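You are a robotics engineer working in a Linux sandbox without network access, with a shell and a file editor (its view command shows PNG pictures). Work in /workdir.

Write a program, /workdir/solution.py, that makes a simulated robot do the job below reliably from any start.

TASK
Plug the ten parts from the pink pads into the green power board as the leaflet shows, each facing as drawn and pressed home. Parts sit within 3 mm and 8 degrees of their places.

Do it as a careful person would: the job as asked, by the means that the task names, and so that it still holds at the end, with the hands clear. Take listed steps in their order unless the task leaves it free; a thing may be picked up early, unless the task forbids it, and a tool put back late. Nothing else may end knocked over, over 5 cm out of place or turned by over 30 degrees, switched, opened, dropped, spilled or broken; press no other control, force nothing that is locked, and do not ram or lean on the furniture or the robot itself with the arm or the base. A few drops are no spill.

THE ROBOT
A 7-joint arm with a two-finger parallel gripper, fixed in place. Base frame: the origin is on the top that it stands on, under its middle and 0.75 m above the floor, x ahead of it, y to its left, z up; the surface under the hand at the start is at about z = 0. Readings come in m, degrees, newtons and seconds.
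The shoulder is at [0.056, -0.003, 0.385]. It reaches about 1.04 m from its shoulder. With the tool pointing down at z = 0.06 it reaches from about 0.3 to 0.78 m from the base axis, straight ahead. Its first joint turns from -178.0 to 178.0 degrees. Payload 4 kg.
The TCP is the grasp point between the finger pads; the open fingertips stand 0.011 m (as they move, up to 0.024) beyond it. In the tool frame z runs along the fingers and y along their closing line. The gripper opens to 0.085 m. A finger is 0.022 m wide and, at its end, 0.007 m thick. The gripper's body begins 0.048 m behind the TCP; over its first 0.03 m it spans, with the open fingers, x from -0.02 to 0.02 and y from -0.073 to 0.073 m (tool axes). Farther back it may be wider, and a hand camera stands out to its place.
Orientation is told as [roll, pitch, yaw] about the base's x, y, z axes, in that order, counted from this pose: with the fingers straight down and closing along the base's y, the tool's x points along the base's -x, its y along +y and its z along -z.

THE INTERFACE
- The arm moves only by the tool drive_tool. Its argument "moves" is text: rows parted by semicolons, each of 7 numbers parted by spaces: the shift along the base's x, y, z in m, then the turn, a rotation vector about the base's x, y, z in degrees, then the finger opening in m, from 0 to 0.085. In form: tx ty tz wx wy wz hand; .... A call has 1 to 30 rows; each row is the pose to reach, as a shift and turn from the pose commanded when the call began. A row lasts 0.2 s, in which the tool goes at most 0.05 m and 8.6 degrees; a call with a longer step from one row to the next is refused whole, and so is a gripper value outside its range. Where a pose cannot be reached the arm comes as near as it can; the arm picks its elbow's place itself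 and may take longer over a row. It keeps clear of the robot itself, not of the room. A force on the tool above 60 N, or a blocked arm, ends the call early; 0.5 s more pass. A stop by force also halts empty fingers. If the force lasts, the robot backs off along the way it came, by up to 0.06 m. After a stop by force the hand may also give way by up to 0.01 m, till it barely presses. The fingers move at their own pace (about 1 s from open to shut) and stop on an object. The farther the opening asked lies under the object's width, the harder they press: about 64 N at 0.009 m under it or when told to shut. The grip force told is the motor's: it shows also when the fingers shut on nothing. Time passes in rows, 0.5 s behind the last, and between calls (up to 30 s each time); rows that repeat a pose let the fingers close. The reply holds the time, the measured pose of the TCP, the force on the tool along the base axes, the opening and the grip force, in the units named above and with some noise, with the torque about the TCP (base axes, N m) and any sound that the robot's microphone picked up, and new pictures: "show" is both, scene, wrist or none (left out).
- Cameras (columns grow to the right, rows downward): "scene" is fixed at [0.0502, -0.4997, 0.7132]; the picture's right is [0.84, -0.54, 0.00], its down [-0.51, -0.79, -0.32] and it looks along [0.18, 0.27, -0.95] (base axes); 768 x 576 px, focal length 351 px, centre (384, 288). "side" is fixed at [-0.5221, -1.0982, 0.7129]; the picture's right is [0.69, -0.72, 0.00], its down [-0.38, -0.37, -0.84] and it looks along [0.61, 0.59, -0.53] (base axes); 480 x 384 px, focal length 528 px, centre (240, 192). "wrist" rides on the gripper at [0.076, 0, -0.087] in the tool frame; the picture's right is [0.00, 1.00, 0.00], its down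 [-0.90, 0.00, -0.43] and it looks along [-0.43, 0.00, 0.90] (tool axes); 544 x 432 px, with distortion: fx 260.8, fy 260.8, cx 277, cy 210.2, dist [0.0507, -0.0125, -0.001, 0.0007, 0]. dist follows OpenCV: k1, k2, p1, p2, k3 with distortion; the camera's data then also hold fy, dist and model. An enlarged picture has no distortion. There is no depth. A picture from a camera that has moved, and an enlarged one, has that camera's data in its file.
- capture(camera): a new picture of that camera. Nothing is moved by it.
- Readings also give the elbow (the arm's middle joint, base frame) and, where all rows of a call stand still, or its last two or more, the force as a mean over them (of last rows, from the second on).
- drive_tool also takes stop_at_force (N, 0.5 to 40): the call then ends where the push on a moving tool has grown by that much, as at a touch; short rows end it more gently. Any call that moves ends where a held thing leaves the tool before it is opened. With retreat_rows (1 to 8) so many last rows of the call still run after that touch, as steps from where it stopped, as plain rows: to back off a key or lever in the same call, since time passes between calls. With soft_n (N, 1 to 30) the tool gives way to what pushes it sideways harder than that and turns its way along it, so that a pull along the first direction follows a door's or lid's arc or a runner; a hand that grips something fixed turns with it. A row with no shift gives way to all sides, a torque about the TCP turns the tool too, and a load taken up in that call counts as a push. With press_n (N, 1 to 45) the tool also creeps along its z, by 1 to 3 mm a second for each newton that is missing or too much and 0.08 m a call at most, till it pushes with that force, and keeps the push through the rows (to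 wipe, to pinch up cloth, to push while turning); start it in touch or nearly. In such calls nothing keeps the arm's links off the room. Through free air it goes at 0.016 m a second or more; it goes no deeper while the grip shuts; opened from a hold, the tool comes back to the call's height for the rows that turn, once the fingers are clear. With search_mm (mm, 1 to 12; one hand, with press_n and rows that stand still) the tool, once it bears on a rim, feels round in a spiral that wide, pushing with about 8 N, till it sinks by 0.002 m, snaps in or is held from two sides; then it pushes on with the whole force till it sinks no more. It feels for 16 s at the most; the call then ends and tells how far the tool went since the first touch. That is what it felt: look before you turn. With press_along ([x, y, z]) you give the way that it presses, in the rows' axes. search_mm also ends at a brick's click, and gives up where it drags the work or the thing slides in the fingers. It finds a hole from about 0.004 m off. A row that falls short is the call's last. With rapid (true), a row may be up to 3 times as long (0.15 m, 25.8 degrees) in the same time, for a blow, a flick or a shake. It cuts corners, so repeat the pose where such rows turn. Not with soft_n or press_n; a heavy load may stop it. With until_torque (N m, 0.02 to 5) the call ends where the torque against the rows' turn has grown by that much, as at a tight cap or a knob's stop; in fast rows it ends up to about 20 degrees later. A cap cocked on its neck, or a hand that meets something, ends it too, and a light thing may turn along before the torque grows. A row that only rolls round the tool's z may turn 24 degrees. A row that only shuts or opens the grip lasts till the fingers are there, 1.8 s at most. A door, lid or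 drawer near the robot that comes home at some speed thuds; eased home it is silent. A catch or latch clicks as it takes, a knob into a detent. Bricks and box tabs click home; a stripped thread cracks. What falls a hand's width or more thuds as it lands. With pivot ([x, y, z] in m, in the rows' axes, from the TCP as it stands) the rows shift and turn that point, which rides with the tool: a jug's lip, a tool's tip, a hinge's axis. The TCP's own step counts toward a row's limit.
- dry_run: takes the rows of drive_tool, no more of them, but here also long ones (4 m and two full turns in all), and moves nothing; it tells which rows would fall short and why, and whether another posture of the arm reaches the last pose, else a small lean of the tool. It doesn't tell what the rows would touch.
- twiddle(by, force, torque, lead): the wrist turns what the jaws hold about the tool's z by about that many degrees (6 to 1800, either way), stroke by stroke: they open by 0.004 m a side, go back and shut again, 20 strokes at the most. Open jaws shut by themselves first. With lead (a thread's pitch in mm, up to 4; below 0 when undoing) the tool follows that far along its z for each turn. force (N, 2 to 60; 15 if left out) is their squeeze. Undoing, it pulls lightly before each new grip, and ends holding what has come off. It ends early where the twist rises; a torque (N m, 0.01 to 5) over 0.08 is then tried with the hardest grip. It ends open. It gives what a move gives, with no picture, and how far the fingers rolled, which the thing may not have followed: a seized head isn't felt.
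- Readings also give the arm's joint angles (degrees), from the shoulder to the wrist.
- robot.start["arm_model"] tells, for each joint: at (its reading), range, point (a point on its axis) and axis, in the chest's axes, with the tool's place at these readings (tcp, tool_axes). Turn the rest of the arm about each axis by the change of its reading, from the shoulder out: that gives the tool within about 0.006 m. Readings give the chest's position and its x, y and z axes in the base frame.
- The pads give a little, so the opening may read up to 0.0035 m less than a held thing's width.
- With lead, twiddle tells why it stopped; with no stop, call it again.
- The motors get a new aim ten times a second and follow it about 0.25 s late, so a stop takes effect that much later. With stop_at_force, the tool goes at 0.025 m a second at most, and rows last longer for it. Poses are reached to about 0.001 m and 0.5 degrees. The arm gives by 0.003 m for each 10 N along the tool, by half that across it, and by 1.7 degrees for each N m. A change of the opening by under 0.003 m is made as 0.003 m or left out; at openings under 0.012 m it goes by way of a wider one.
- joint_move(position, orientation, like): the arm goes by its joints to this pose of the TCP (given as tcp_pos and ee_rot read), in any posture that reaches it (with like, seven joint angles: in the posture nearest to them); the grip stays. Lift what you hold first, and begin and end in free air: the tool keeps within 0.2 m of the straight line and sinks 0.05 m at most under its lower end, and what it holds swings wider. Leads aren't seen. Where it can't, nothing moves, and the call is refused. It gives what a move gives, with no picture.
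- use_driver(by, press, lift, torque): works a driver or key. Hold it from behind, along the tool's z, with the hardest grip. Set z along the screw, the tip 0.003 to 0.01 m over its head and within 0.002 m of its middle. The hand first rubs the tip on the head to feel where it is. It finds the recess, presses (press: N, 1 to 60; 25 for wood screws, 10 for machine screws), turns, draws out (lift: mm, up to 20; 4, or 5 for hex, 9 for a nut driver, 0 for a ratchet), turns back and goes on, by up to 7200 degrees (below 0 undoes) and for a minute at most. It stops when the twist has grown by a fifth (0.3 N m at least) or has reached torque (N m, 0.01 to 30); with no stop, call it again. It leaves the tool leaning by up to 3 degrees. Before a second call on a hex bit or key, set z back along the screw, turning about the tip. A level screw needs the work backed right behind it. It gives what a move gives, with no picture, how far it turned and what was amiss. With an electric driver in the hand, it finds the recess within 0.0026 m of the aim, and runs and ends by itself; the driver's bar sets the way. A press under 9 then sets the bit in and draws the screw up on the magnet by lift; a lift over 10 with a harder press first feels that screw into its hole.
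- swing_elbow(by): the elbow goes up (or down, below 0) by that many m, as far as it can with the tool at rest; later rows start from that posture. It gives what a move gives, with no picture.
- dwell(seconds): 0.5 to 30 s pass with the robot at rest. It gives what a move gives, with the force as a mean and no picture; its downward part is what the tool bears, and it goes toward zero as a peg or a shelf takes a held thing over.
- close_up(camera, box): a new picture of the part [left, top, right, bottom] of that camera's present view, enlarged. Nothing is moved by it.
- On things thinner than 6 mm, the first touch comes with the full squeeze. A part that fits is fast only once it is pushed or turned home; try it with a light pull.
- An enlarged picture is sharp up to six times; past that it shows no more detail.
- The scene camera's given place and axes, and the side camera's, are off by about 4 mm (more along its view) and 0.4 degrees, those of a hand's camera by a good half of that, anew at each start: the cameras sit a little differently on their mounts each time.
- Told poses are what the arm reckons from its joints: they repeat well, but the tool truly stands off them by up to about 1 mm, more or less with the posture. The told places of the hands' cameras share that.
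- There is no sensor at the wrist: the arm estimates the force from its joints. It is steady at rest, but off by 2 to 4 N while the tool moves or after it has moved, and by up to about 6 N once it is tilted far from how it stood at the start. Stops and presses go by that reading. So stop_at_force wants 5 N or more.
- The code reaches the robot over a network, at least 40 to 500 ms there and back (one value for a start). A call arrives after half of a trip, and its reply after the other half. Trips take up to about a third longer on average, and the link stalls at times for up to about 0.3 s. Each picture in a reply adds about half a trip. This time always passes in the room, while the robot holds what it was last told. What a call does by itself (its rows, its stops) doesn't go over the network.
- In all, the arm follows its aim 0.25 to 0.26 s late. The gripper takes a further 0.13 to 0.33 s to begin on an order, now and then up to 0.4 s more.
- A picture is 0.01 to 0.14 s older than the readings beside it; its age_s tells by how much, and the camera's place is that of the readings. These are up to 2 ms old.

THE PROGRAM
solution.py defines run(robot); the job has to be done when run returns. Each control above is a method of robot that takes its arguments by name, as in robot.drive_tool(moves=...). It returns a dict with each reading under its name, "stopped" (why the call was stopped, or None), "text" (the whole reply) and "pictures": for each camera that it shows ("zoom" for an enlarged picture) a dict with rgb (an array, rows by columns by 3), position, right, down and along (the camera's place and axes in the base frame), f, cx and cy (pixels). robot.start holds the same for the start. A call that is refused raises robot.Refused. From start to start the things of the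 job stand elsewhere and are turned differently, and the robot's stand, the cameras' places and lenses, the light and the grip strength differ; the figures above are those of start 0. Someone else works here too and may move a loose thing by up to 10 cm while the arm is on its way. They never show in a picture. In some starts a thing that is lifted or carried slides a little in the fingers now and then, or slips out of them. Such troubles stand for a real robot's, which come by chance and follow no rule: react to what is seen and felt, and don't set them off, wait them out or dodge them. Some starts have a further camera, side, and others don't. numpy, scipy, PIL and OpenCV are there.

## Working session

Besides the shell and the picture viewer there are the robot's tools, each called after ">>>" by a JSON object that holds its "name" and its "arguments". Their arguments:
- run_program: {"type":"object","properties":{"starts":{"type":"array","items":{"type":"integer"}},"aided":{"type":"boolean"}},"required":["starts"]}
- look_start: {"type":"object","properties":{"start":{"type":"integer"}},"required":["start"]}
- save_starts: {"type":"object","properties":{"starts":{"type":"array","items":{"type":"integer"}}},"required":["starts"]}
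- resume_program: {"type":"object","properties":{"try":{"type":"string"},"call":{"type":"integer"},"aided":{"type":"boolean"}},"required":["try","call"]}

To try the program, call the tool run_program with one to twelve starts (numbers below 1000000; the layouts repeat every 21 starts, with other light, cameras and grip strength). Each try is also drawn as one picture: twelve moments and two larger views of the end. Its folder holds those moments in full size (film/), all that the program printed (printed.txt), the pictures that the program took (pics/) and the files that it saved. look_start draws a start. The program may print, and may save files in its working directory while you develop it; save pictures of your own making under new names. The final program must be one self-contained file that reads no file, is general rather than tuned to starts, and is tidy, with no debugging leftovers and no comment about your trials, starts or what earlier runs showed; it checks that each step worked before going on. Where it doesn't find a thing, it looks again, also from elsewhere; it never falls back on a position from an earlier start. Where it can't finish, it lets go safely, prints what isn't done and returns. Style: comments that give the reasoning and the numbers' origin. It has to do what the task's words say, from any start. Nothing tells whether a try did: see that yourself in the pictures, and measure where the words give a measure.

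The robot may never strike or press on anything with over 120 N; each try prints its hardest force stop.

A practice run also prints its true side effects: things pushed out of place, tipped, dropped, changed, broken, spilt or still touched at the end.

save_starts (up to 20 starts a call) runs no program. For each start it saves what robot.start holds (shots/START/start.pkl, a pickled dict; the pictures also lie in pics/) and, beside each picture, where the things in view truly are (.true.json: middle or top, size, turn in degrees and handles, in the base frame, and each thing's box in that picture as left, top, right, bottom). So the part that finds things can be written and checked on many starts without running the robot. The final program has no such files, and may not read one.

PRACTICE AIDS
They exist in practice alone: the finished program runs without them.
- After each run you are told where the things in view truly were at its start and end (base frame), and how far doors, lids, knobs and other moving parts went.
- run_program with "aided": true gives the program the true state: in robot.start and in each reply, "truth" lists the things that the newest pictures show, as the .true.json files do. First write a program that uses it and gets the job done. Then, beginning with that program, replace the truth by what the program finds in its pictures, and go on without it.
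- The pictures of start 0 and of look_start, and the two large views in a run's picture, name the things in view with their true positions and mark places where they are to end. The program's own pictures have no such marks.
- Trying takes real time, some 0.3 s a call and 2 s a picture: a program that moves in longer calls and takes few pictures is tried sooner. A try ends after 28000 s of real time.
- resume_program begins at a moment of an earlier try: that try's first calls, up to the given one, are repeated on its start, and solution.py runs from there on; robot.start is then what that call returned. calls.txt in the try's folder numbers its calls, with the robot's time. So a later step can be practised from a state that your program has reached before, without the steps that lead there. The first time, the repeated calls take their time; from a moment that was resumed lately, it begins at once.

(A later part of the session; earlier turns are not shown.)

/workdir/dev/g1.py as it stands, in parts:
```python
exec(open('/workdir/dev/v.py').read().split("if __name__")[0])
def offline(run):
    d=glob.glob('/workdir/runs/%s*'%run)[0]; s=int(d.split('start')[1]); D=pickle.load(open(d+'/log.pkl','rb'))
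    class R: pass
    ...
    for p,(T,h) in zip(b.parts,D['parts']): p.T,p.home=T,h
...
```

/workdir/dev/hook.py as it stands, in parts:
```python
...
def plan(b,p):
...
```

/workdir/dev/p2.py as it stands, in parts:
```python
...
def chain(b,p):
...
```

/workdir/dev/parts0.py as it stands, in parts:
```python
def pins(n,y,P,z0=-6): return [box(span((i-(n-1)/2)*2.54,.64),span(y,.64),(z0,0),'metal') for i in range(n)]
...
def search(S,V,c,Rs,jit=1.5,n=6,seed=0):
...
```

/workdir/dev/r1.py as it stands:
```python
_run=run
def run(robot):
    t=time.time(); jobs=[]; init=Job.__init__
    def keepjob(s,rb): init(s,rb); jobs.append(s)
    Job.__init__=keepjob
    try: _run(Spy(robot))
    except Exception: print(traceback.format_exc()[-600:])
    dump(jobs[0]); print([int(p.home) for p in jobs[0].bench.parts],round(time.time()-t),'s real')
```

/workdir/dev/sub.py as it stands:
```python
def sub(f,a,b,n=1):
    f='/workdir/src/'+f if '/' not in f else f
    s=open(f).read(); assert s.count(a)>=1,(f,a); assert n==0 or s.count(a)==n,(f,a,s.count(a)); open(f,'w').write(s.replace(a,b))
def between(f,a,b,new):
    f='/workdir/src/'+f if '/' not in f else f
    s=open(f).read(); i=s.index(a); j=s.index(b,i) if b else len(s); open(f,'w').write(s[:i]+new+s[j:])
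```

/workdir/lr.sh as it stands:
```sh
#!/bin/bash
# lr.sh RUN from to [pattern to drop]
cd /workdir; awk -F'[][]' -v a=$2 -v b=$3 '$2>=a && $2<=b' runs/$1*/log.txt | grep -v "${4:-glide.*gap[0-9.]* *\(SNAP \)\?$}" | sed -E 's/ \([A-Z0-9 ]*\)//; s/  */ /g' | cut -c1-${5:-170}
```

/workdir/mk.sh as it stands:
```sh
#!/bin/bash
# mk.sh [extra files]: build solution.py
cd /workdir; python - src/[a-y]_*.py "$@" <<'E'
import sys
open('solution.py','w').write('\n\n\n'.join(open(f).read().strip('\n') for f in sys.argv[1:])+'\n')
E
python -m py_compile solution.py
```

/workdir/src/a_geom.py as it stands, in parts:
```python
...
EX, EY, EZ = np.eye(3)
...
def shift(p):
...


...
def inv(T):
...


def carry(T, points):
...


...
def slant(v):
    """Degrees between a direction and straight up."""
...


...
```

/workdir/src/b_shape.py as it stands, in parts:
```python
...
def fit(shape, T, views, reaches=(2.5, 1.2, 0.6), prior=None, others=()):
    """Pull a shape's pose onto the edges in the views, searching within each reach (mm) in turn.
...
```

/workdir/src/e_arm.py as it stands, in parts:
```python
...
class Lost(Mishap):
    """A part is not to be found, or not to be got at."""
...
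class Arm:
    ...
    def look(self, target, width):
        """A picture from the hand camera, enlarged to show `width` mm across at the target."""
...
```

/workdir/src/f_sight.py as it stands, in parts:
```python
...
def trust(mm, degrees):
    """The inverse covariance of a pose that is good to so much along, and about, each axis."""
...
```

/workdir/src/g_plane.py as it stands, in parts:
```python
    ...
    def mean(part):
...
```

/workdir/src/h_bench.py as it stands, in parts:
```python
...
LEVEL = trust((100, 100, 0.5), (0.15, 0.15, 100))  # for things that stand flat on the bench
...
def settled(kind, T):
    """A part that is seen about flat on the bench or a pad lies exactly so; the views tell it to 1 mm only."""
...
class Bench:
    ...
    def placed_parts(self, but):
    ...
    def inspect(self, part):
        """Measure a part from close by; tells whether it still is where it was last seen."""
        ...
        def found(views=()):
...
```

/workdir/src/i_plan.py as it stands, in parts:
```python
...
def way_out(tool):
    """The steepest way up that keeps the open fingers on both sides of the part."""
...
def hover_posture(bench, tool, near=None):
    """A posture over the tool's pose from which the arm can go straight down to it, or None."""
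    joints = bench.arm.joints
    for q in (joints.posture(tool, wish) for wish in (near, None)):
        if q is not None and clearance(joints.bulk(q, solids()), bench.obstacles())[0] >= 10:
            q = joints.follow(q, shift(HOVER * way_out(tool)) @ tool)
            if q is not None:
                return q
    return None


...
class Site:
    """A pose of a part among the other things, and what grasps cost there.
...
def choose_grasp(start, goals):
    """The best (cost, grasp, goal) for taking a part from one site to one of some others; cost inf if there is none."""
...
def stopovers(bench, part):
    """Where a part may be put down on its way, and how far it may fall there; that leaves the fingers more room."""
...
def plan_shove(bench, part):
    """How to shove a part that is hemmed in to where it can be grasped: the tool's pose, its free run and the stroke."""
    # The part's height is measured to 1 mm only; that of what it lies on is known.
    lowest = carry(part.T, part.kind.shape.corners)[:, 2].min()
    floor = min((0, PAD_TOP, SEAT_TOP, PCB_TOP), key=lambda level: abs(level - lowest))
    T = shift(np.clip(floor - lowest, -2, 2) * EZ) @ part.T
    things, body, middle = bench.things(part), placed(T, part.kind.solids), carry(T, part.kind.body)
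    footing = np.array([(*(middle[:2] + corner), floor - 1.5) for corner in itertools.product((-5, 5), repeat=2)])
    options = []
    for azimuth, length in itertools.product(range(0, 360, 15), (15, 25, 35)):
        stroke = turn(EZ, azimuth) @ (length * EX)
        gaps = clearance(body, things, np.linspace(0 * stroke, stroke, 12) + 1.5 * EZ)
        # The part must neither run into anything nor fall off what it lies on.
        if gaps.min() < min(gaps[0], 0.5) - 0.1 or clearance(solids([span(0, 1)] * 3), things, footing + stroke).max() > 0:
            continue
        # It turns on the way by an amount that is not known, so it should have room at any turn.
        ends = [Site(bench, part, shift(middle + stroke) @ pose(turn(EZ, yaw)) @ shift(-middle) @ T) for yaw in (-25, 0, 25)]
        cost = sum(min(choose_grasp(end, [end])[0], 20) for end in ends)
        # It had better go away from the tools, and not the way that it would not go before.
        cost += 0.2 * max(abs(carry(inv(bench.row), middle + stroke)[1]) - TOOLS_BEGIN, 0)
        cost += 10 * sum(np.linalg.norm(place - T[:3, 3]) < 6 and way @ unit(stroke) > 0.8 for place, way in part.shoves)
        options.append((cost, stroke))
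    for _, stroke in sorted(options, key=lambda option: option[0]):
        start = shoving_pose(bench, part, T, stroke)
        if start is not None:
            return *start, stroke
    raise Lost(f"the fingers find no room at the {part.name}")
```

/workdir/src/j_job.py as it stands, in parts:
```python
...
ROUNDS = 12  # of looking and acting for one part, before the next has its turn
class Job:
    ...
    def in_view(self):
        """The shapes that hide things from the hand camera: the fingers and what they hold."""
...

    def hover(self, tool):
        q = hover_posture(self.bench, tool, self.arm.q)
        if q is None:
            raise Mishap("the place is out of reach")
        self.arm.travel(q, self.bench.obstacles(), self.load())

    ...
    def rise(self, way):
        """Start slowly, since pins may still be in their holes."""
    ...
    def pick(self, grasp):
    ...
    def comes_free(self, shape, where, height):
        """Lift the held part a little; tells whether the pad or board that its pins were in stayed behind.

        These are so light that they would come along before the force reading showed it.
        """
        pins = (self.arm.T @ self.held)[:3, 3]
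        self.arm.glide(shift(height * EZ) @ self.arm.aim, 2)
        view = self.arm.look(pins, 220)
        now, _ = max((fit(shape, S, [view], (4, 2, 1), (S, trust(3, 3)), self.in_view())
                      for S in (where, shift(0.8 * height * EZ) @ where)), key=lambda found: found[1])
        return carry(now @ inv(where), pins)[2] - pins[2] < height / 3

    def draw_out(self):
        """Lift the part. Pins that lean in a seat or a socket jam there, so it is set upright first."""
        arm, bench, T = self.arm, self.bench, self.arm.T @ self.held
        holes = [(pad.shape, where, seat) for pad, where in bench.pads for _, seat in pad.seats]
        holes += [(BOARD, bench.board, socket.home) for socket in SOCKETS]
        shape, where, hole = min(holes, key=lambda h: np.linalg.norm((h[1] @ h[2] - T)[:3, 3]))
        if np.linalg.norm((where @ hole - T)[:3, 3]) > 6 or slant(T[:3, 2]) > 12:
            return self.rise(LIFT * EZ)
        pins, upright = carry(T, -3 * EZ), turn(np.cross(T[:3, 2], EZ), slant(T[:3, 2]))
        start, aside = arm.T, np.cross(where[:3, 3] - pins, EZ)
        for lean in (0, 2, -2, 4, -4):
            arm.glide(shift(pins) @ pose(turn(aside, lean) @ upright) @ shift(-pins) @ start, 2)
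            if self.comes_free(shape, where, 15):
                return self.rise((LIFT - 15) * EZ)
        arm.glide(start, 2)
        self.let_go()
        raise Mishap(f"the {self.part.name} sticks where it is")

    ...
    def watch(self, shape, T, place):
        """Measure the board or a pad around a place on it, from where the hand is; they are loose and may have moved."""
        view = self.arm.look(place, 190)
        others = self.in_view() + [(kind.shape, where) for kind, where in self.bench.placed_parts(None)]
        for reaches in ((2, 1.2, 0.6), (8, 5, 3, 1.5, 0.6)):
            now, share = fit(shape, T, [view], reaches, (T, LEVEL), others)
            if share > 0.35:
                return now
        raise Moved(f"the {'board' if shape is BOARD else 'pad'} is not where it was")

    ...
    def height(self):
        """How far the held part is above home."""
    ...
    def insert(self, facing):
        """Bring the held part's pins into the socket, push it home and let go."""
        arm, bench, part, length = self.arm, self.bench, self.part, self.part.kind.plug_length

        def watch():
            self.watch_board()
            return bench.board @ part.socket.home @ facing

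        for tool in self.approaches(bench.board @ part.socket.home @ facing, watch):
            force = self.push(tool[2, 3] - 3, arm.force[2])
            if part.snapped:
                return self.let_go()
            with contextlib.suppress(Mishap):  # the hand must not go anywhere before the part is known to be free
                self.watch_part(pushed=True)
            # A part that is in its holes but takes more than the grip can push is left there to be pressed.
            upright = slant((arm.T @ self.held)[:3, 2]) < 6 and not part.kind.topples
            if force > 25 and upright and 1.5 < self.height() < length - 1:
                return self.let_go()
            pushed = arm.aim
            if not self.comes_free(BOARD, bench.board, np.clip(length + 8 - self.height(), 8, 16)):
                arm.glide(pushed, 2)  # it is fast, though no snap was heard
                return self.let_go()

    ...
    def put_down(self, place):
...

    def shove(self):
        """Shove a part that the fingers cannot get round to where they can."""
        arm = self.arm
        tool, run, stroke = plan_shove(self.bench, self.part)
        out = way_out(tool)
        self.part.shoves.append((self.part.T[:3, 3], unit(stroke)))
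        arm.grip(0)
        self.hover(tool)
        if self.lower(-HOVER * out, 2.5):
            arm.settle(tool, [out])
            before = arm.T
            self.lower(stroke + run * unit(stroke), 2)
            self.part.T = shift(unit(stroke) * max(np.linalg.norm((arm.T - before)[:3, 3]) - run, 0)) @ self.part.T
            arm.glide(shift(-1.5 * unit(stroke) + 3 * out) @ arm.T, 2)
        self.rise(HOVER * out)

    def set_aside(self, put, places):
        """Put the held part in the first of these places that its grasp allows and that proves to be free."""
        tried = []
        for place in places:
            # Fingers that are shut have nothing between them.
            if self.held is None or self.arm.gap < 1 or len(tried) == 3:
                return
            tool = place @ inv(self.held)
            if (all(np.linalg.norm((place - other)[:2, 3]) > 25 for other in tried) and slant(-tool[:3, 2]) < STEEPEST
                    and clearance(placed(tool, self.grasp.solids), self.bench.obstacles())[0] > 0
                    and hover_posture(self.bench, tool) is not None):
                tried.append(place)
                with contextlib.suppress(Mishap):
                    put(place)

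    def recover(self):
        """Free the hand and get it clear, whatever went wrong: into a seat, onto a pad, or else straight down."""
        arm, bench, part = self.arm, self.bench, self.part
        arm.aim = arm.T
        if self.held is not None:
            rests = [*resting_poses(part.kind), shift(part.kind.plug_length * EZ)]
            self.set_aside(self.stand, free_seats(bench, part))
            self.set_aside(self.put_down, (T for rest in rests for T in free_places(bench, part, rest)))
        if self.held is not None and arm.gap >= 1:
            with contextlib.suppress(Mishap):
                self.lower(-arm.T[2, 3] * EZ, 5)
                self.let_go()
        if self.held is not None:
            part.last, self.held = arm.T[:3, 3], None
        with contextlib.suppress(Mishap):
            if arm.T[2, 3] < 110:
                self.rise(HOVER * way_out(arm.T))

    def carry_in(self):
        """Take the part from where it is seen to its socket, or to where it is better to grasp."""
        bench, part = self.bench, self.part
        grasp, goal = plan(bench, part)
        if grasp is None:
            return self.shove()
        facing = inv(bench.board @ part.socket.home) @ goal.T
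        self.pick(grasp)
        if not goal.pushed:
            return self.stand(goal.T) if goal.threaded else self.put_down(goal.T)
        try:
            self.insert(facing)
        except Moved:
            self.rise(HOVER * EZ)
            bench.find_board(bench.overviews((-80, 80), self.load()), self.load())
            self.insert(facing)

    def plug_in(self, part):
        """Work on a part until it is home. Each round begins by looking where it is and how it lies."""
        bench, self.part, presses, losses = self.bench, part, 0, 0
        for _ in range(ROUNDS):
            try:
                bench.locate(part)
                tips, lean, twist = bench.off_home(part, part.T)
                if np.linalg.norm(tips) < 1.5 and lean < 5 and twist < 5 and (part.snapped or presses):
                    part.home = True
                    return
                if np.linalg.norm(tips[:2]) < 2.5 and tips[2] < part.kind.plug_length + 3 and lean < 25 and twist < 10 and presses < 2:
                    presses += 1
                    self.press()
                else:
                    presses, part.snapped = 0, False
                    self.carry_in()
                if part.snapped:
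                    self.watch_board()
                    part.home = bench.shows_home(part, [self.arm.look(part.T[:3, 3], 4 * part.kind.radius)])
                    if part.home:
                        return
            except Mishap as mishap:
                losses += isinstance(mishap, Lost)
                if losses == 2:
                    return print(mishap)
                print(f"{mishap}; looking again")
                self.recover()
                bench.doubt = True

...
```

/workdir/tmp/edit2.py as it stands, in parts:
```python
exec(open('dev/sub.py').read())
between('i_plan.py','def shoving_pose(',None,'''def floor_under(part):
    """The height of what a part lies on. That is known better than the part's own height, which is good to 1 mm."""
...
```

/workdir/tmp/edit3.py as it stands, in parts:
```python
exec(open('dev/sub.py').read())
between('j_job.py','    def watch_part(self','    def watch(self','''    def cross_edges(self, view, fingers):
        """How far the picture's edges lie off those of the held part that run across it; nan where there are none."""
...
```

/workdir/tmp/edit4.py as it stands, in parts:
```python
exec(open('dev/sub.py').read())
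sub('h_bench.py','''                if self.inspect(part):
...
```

View /workdir/pics/m1.png

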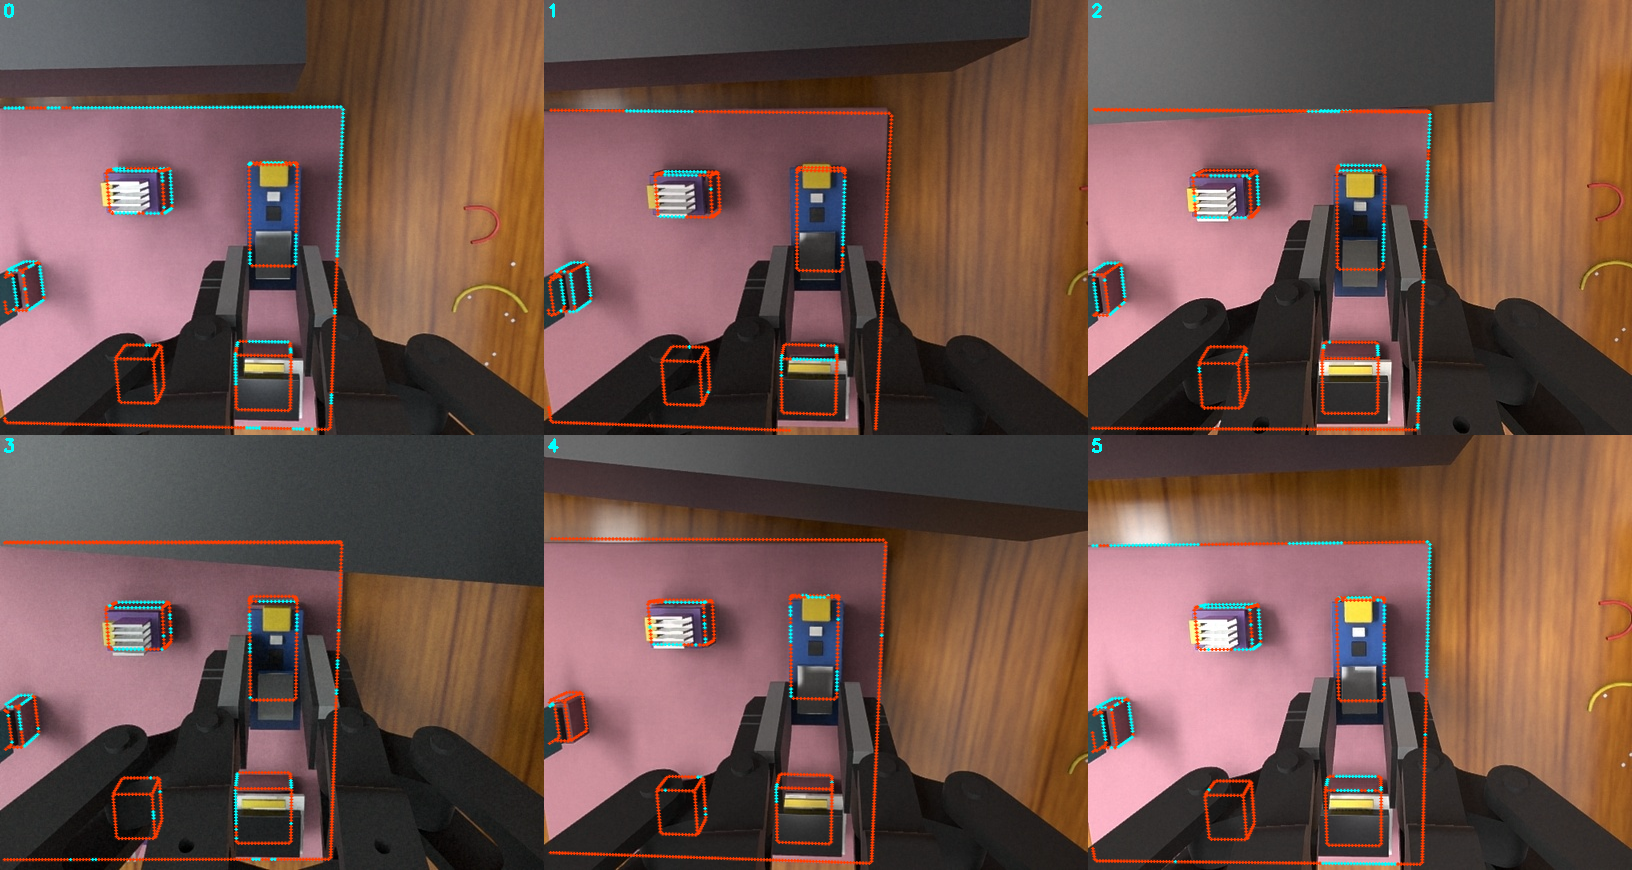

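```bash
cd /workdir && cat > dev/e1.py <<'E'
exec(open('dev/sub.py').read())
sub('j_job.py','''    def hover(self, tool):''','''    def screens(self):
        """These, and the parts that stand on the board and the pads."""
        return self.in_view() + [(kind.shape, T) for kind, T in self.bench.placed_parts(None)]

    def hover(self, tool):''')
between('j_job.py','''        view = self.arm.look(pins, 220)
''','''    def draw_out(self):''','''        view, others = self.arm.look(pins, 220), self.screens()
        _, stayed = fit(shape, where, [view], (4, 2, 1), (where, LEVEL), others)
        now, share = max((fit(shape, S, [view], (8, 4, 2, 1), (S, trust(3, 6)), others)
                          for S in (where, shift(0.8 * height * EZ) @ where)), key=lambda found: found[1])
        # A fit that is free to lean meets up to a tenth more of the edges by chance.
        return share < stayed + 0.12 or carry(now @ inv(where), pins)[2] - pins[2] < height / 2

''')
sub('j_job.py','''        others = self.in_view() + [(kind.shape, where) for kind, where in self.bench.placed_parts(None)]
        for reaches in ((2, 1.2, 0.6), (8, 5, 3, 1.5, 0.6)):
            now, share = fit(shape, T, [view], reaches, (T, LEVEL), others)''','''        for reaches in ((2, 1.2, 0.6), (8, 5, 3, 1.5, 0.6)):
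            now, share = fit(shape, T, [view], reaches, (T, LEVEL), self.screens())''')
sub('j_job.py','np.clip(length + 8 - self.height(), 8, 16)','np.clip(length + 8 - self.height(), 10, 16)')
sub('j_job.py','''        if self.held is not None:
            rests = [''','''        if self.held is not None:
            if arm.T[2, 3] < 110:  # its pins may be in their holes
                with contextlib.suppress(Mishap):
                    self.rise(20 * EZ)
            rests = [''')
sub('j_job.py','''        arm = self.arm
        tool, run, stroke = plan_shove(self.bench, self.part)
        out = way_out(tool)
''','''        arm, out = self.arm, way_out(tool)
''')
sub('j_job.py','''    def shove(self):
        """Shove a part that the fingers cannot get round to where they can."""
''','''    def shove(self, tool, run, stroke):
''')
sub('j_job.py','''    def set_aside(self, put, places):''','''    def make_room(self):
        """Shove a part that the fingers cannot get round to where they can, or else set a neighbour farther off."""
        bench, part, place = self.bench, self.part, self.part.T[:3, 3]
        shove = plan_shove(bench, part)
        if shove:
            return self.shove(*shove)
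        loose = [other for other in bench.parts if other is not part and not other.home and other.T is not None]
        for other in sorted(loose, key=lambda other: np.linalg.norm(other.T[:3, 3] - place)):
            if np.linalg.norm(other.T[:3, 3] - place) < 60 and bench.inspect(other):
                goals = [Site(bench, other, shift(fall * EZ) @ T) for T, fall in stopovers(bench, other)
                         if np.linalg.norm(T[:3, 3] - place) > 90]
                _, grasp, goal = choose_grasp(Site(bench, other, other.T), goals)
                if grasp:
                    self.part = other
                    self.pick(grasp)
                    return self.put_down(goal.T)
        raise Lost(f"the fingers find no room at the {part.name}")

    def set_aside(self, put, places):''')
sub('j_job.py','return self.shove()\n','return self.make_room()\n')
sub('j_job.py','''        bench, self.part, presses, losses = self.bench, part, 0, 0
        for _ in range(ROUNDS):
''','''        bench, presses, losses = self.bench, 0, 0
        for _ in range(ROUNDS):
            self.part = part
''')
sub('i_plan.py','''    raise Lost(f"the fingers find no room at the {part.name}")''','''    return None''')
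sub('i_plan.py','''the tool's pose, its free run and the stroke."""''','''the tool's pose, its free run and the stroke. Or None."""''')
E
python dev/e1.py && ./mk.sh && grep -n "NOROOM" -B3 -A3 runs/049_start264/log.txt | cut -c1-160 | head -40; cat dev/p2.py | head -40
```

```text
341-[622] spot missing []
342-[628] inspect blue fuse (15 A) True 0.59/0.82 [116.7,-544.3,3.2]
343-[629]   pad 0.71 [0.5,-0.8,-0.0]
344:[629] PLAN NOROOM blue fuse (15 A) [116.7,-544.3,1.9] 2s
345-[629] !! shove Lost the fingers find no room at the blue fuse (15 A)
346-[631] recovered
347-[648] board [64.0,-420.2,22.0] -86.0
348-[659] spot missing []
349-[667] inspect blue fuse (15 A) True 0.67/0.83 [116.3,-544.4,2.5]
350-[668]   pad 0.71 [-0.7,0.7,-0.6]
351:[668] PLAN NOROOM blue fuse (15 A) [116.3,-544.4,1.9] 2s
352-[668] !! shove Lost the fingers find no room at the blue fuse (15 A)
353-[673] inspect terminal plug (POWER) True 0.86/0.83 [95.0,-562.2,9.0]
354-[674]   pad 0.74 [-0.3,-1.3,-0.4]
exec(open('/workdir/dev/g1.py').read())
_cg=choose_grasp; CG=[]
def choose_grasp(*a,**k):
    o=_cg(*a,**k); CG.append(o); return o
def tell(p,g,site):
    goal,direct=site.T,site.threaded
    a,c=p.T@g.G,goal@g.G; cost=[o[0] for o in CG if o[1] is g][0]
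    return 't%.0f %s c%.1f b%.1f ax%d %.0f/%.0f%s'%(slant(p.T[:3,2]),'DIR' if site.pushed else 'SEAT' if direct else 'two',cost,g.bite,np.abs(g.G[:3,1]).argmax(),slant(-a[:3,2]),slant(-c[:3,2]),'' if direct else ' z%.0f'%(carry(goal,p.kind.shape.corners)[:,2].min()))
def chain(b,p):
    out=[]; t=time.time()
    for k in range(5):
        CG[:]=[]
        g,site=plan(b,p)
        if g is None:
            try: tool,run,stroke=plan_shove(b,p)
            except Mishap: out.append('NOROOM'); break
            out.append('SHOVE%s run%.0f lean%.0f'%(stroke[:2].round(),run,slant(-tool[:3,2]))); p.T=shift(stroke)@p.T; continue
        out.append(tell(p,g,site)); goal=site.T
        if site.pushed: break
        if site.threaded: p.T=goal; continue
        p.T=shift((6-carry(goal,p.kind.shape.corners)[:,2].min())*EZ)@goal
        if p.kind in(CONTROLLER,DISPLAY) and abs(slant(p.T[:3,2])-90)<1:
            foot=carry(p.T,(0,-np.sign(p.T[2,1])*p.kind.shape.hi[:,1].max(),4.1)); p.T=shift(foot)@pose(turn(np.cross(EZ,p.T[:3,2]),8))@shift(-foot)@p.T
    return ' | '.join(out)+' %.0fs'%(time.time()-t)
def initial(run):
    b,D=offline(run)
    for p in b.parts: p.home=False; p.T=None
    b.board=([v['items'][0][1] for v in D['P'] if v['tag']=='board']+[b.board])[0]
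    n=int([l for l in open(glob.glob('/workdir/runs/%s*'%run)[0]+'/log.txt') if 'spot' in l][0][1:].split(']')[0])
    V=[view_of(p) for p in D['P'] if p['call']<=n][-4:]
    return b,D,V
if __name__=='__main__':
    for run in sys.argv[1:]:
        b,D,V=initial(run); b.spot(V); print(run)
        for p in b.parts:
            if p.T is not None: print('  %-10s'%p.kind.name,chain(b,p))
            p.home=True
```

```bash
cd /workdir && sed -i 's/            try: tool,run,stroke=plan_shove(b,p)/            try: tool,run,stroke=plan_shove(b,p) or 1\/0/; s/except Mishap: out.append(.NOROOM.)/except ZeroDivisionError: out.append("NOROOM")/' dev/p2.py && cat > dev/q7.py <<'E'
exec(open('/workdir/dev/p2.py').read().split("if __name__")[0])
b,D=offline('049_start264')
for p in b.parts: p.home=True
def at(c): return [p for p in D['P'] if p['tag']=='insp' and p['call']<=c][-1]['items'][0][1]
f,g=b.parts[8],b.parts[9]; f.home=g.home=False; f.T=settled(f.kind,at(667)); g.T=settled(g.kind,at(673))
print(plan(b,f),plan_shove(b,f)); t=time.time()
place=f.T[:3,3]
goals=[Site(b,g,shift(fall*EZ)@T) for T,fall in stopovers(b,g) if np.linalg.norm(T[:3,3]-place)>90]
c,gr,goal=choose_grasp(Site(b,g,g.T),goals); print(len(goals),c,goal.T[:3,3].round(),slant(goal.T[:3,2]),time.time()-t)
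g.T=shift(-8*EZ)@goal.T
print(chain(b,f)); f.home=True; print(chain(b,g))
E
python dev/q7.py
```

```text
(None, None) None
366 2.066516011735455 [  80. -644.   20.] 89.99999999999999 4.864526987075806
t86 two c4.2 b3.6 ax0 1/1 z6 | t86 SEAT c7.2 b2.7 ax0 46/40 | t0 DIR c2.6 b9.3 ax0 0/0 18s
t90 DIR c5.4 b6.3 ax0 55/35 1s
```

```bash
cd /workdir && cat > dev/q8.py <<'E'
import re,glob,sys,collections
N=collections.defaultdict(list)
for d in sorted(sum([glob.glob('/workdir/runs/%s*'%a) for a in sys.argv[1:]],[])):
    seq=[]; plan=''
    for l in open(d+'/log.txt'):
        if 'PLAN' in l: plan=l; seq=[]
        if 'PUSH' in l:
            m=re.search(r'PUSH (.*?) \(.*?\) (\(.*?\))',l); seq.append((m.group(2) if m else '?')+('S' if 'SNAP' in l else 'n'+l.split()[-1]))
        if ('insert done' in l or '!! insert' in l) and seq:
            name=plan.split()[2]; N[name].append(len(seq))
            if len(seq)>1: print(d[-3:],name,re.search(r'ax\d lean \S+ cam\S+',plan).group(0),' '.join(seq))
            seq=[]
print({k:(len(v),sum(x>1 for x in v)) for k,v in N.items()})
E
python dev/q8.py 047 048 049
```

```text
257 driver ax1 lean 5/5 camup (0.8,0.1)n16 (0.0,0.1)n16 (-0.4,-0.1)n23 (0.9,0.1)n18 (0.0,-0.1)n18 (0.3,0.4)n20 (-1.4,0.4)S
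259 driver ax0 lean 51/50 camup (0.3,0.3)n18 (0.3,0.1)n16 (0.4,1.5)S
259 relay ax0 lean 10/10 camdn (0.3,-0.2)n50 (0.1,-0.0)S
252 red ax0 lean 15/15 camup (0.3,0.3)n18 (0.1,0.3)n42
255 driver ax1 lean 10/10 camup (0.6,-0.2)n16 (0.3,-0.1)S
256 driver ax0 lean 15/15 camup (0.4,-0.2)n18 (0.4,0.5)n47
256 relay ax0 lean 5/5 camdn (-0.2,0.3)n51 (-0.1,0.3)S
256 relay ax0 lean 46/45 camup (0.2,0.3)n16 (0.1,-0.2)n17 (0.0,0.6)n16 (0.2,-0.8)n16 (-0.7,0.2)S
260 blue ax0 lean 1/0 camup (0.4,0.2)n18 (0.7,0.1)S
261 driver ax0 lean 15/15 camup (0.2,-0.2)n11 (0.8,0.4)n13 (-0.1,0.8)n15 (0.3,-1.0)n12 (-0.6,-0.1)S
261 red ax1 lean 15/15 camdn (0.6,0.1)n16 (0.5,0.2)S
263 driver ax1 lean 5/5 camup (0.4,0.1)n16 (0.3,0.2)S
264 blue ax0 lean 1/0 camup (0.3,0.0)n12 (0.2,0.2)n15 (-0.1,1.1)n12
264 blue ax0 lean 1/0 camdn (-0.7,0.3)n10 (0.3,-0.3)n12 (0.4,-0.5)n11 (0.6,0.3)n16 (0.9,0.3)n14 (-0.1,0.6)S
277 red ax0 lean 10/10 camup (0.2,-0.0)n13 (0.3,0.2)n18 (0.1,0.7)n16
{'controller': (16, 0), 'display': (17, 0), 'driver': (32, 6), 'radio': (16, 0), 'relay': (32, 3), 'red': (18, 3), 'blue': (18, 3), 'terminal': (16, 0)}
```

```bash
cd /workdir && cat > dev/q9.py <<'E'
import re,glob,sys,collections,numpy as np
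A=[]
for d in sorted(sum([glob.glob('/workdir/runs/%s*'%a) for a in sys.argv[1:]],[])):
    k=0
    for l in open(d+'/log.txt'):
        if 'PLAN' in l: plan=l; k=0
        if '] board' in l and 'board [' in l and l.split()[1]=='board' and l.count('[')==2 and not l.split(']')[1].startswith('   '): yaw=float(l.split()[-1])
        if 'PUSH' in l:
            m=re.search(r'PUSH (.*?) \(.*?\) \(([-0-9.]+),([-0-9.]+)\)([-0-9.]+)@([-0-9]+)',l)
            if m and k<2 and 'dir' in plan and abs(yaw+90)<30: A.append((m.group(1),float(m.group(2)),float(m.group(3)),float(m.group(5)),'SNAP' in l or float(l.split()[-1])>30,int(re.search(r'lean \d+/(\d+)',plan).group(1))))
            k+=1
X=np.array([a[1:] for a in A],float)
print(len(X),X[:,:2].mean(0).round(2),X[:,:2].std(0).round(2))
for name in sorted({a[0] for a in A}):
    Y=X[[a[0]==name for a in A]]; print(name.ljust(14),len(Y),Y[:,:2].mean(0).round(2),Y[:,:2].std(0).round(2),'miss',Y[Y[:,3]==0][:,:2].tolist())
for lo,hi in((-9,1),(1,3),(3,30)):
    Y=X[(X[:,2]>lo)&(X[:,2]<=hi)]; print('force',lo,hi,len(Y),Y[:,:2].mean(0).round(2),Y[:,:2].std(0).round(2))
E
python dev/q9.py 047 048 049; ./lr.sh 049_start261 215 285 xxx | cut -c1-140
```

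```text
148 [ 0.2  -0.05] [0.27 0.35]
blue fuse      18 [0.2  0.06] [0.29 0.23] miss [[0.4, 0.2], [0.3, 0.0], [0.2, 0.2], [-0.7, 0.3], [0.3, -0.3]]
controller     13 [ 0.36 -0.03] [0.12 0.4 ] miss []
display        14 [ 0.21 -0.13] [0.26 0.55] miss [[-0.0, -0.0]]
driver         31 [0.31 0.05] [0.2  0.21] miss [[0.8, 0.1], [0.0, 0.1], [0.6, -0.2], [0.4, -0.2], [0.2, -0.2], [0.8, 0.4], [0.4, 0.1]]
radio          13 [ 0.12 -0.33] [0.22 0.4 ] miss []
red fuse       18 [ 0.32 -0.05] [0.23 0.32] miss [[0.3, 0.3], [0.6, 0.1], [0.2, -0.0], [0.3, 0.2], [0.5, 0.2]]
relay          28 [-0.1  -0.11] [0.17 0.3 ] miss [[0.2, 0.3], [0.1, -0.2]]
terminal plug  13 [0.31 0.08] [0.23 0.29] miss []
force -9 1 48 [ 0.12 -0.14] [0.25 0.39]
force 1 3 84 [ 0.25 -0.01] [0.26 0.33]
force 3 30 16 [0.19 0.06] [0.28 0.26]
[215] draw_out done
[215] pick done
[216] held [0.4,-0.4,0.2] [-0.3,-0.8,0.0] 0.64 grip 10.6 44N
[219] board [1.1,-1.0,-0.1] 0.64
[220] held [0.4,-0.4,0.2] [-0.4,-0.7,0.0] 0.55 grip 10.6 43N
[221] glide z77.8 aim77.7 xy [0.4,-0.1] F [1.0,0.0,0.0] gap10.6 SNAP 
[222] board [0.3,-0.3,0.0] 0.67
[223] held [0.4,-0.4,0.2] [-0.4,-0.8,0.2] 0.57 grip 10.6 44N
[224] glide z71.8 aim71.5 xy [0.0,-0.0] F [2.0,1.0,2.0] gap10.6 SNAP 
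[228] PUSH driver (0.2,-0.2)7.0@2 6.1@6 6.0@11 7.1@1 no 11
[229] held [0.4,-0.4,0.2] [-0.4,-0.7,0.2] 0.55 grip 10.6 44N
[232] board [-0.4,0.0,0.0] 0.66
[233] held [0.4,-0.4,0.2] [-0.3,-0.8,0.2] 0.57 grip 10.6 43N
[234] glide z71.8 aim71.5 xy [0.2,-0.4] F [3.0,1.0,2.0] gap10.6 
[235] glide z71.9 aim71.5 xy [0.3,-0.4] F [1.0,1.0,2.0] gap10.6 
[236] glide z71.5 aim71.5 xy [0.3,-0.1] F [2.0,1.0,3.0] gap10.6 
[237] glide z71.8 aim71.5 xy [0.2,0.5] F [4.0,0.0,3.0] gap10.6 
[238] glide z71.3 aim71.5 xy [0.1,0.7] F [5.0,1.0,3.0] gap10.6 
[239] glide z71.8 aim71.5 xy [-0.1,-0.2] F [4.0,0.0,2.0] gap10.6 
[243] PUSH driver (0.8,0.4)7.2@3 6.8@8 6.8@13 7.1@0 no 13
[244] held [0.4,-0.4,0.2] [-0.4,-0.7,0.2] 0.55 grip 10.6 44N
[247] board [0.0,0.0,0.1] 0.65
[248] held [0.4,-0.4,0.2] [-0.4,-0.8,0.2] 0.58 grip 10.6 44N
[249] glide z71.6 aim71.6 xy [-0.7,-0.8] F [1.0,1.0,3.0] gap10.6 
[250] glide z72.1 aim71.6 xy [0.1,-0.1] F [1.0,0.0,3.0] gap10.6 
[255] PUSH driver (-0.1,0.8)6.9@3 6.1@6 5.6@10 5.6@15 6.2@1 no 15
[256] held [0.2,-0.4,0.1] [-0.4,-1.5,0.1] 0.52 grip 10.6 44N
[259] board [-0.0,-0.1,0.0] 0.66
[260] held [0.6,-0.5,0.3] [-0.3,-0.1,0.2] 0.53 grip 10.6 44N
[261] glide z71.7 aim71.8 xy [-0.2,0.2] F [1.0,1.0,3.0] gap10.6 
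[262] glide z72.3 aim71.8 xy [1.2,-0.1] F [5.0,-0.0,2.0] gap10.6 
[263] glide z71.2 aim71.8 xy [-1.4,0.3] F [1.0,1.0,1.0] gap10.6 
[264] glide z71.6 aim71.8 xy [-0.3,-0.1] F [0.0,0.0,2.0] gap10.6 
[268] PUSH driver (0.3,-1.0)6.6@4 6.1@7 5.8@12 6.6@2 no 12
[269] held [0.8,-0.5,0.4] [-0.2,0.2,0.3] 0.51 grip 10.6 44N
[272] board [0.1,0.2,0.1] 0.65
[273] held [1.1,-0.5,0.6] [-0.1,1.3,0.2] 0.55 grip 10.6 44N
[274] glide z72.1 aim72.3 xy [-0.6,-0.1] F [1.0,0.0,2.0] gap10.6 
[275] glide z72.5 aim72.3 xy [-0.5,-0.1] F [0.0,0.0,2.0] gap10.6 
[276] glide z72.1 aim72.3 xy [-0.1,0.1] F [1.0,0.0,2.0] gap11.0 
[283] PUSH driver (-0.6,-0.1)6.3@3 5.5@6 4.8@11 4.0@12 3.3@16 (0.2,0.2)0.2@16 (0.2,0.3)0.2@3 SNAP
[284] grip 17.0 -> 16.7 0N F [0.6,0.5,1.8]
```

```bash
cd /workdir && rm -rf keep/src_050 && cp -r src keep/src_050 && ./mk.sh dev/hook.py dev/r1.py && python -c "import solution" && df -h . | tail -1
```

```text
/dev/vda        252G  3.4G   78G   5% /
```

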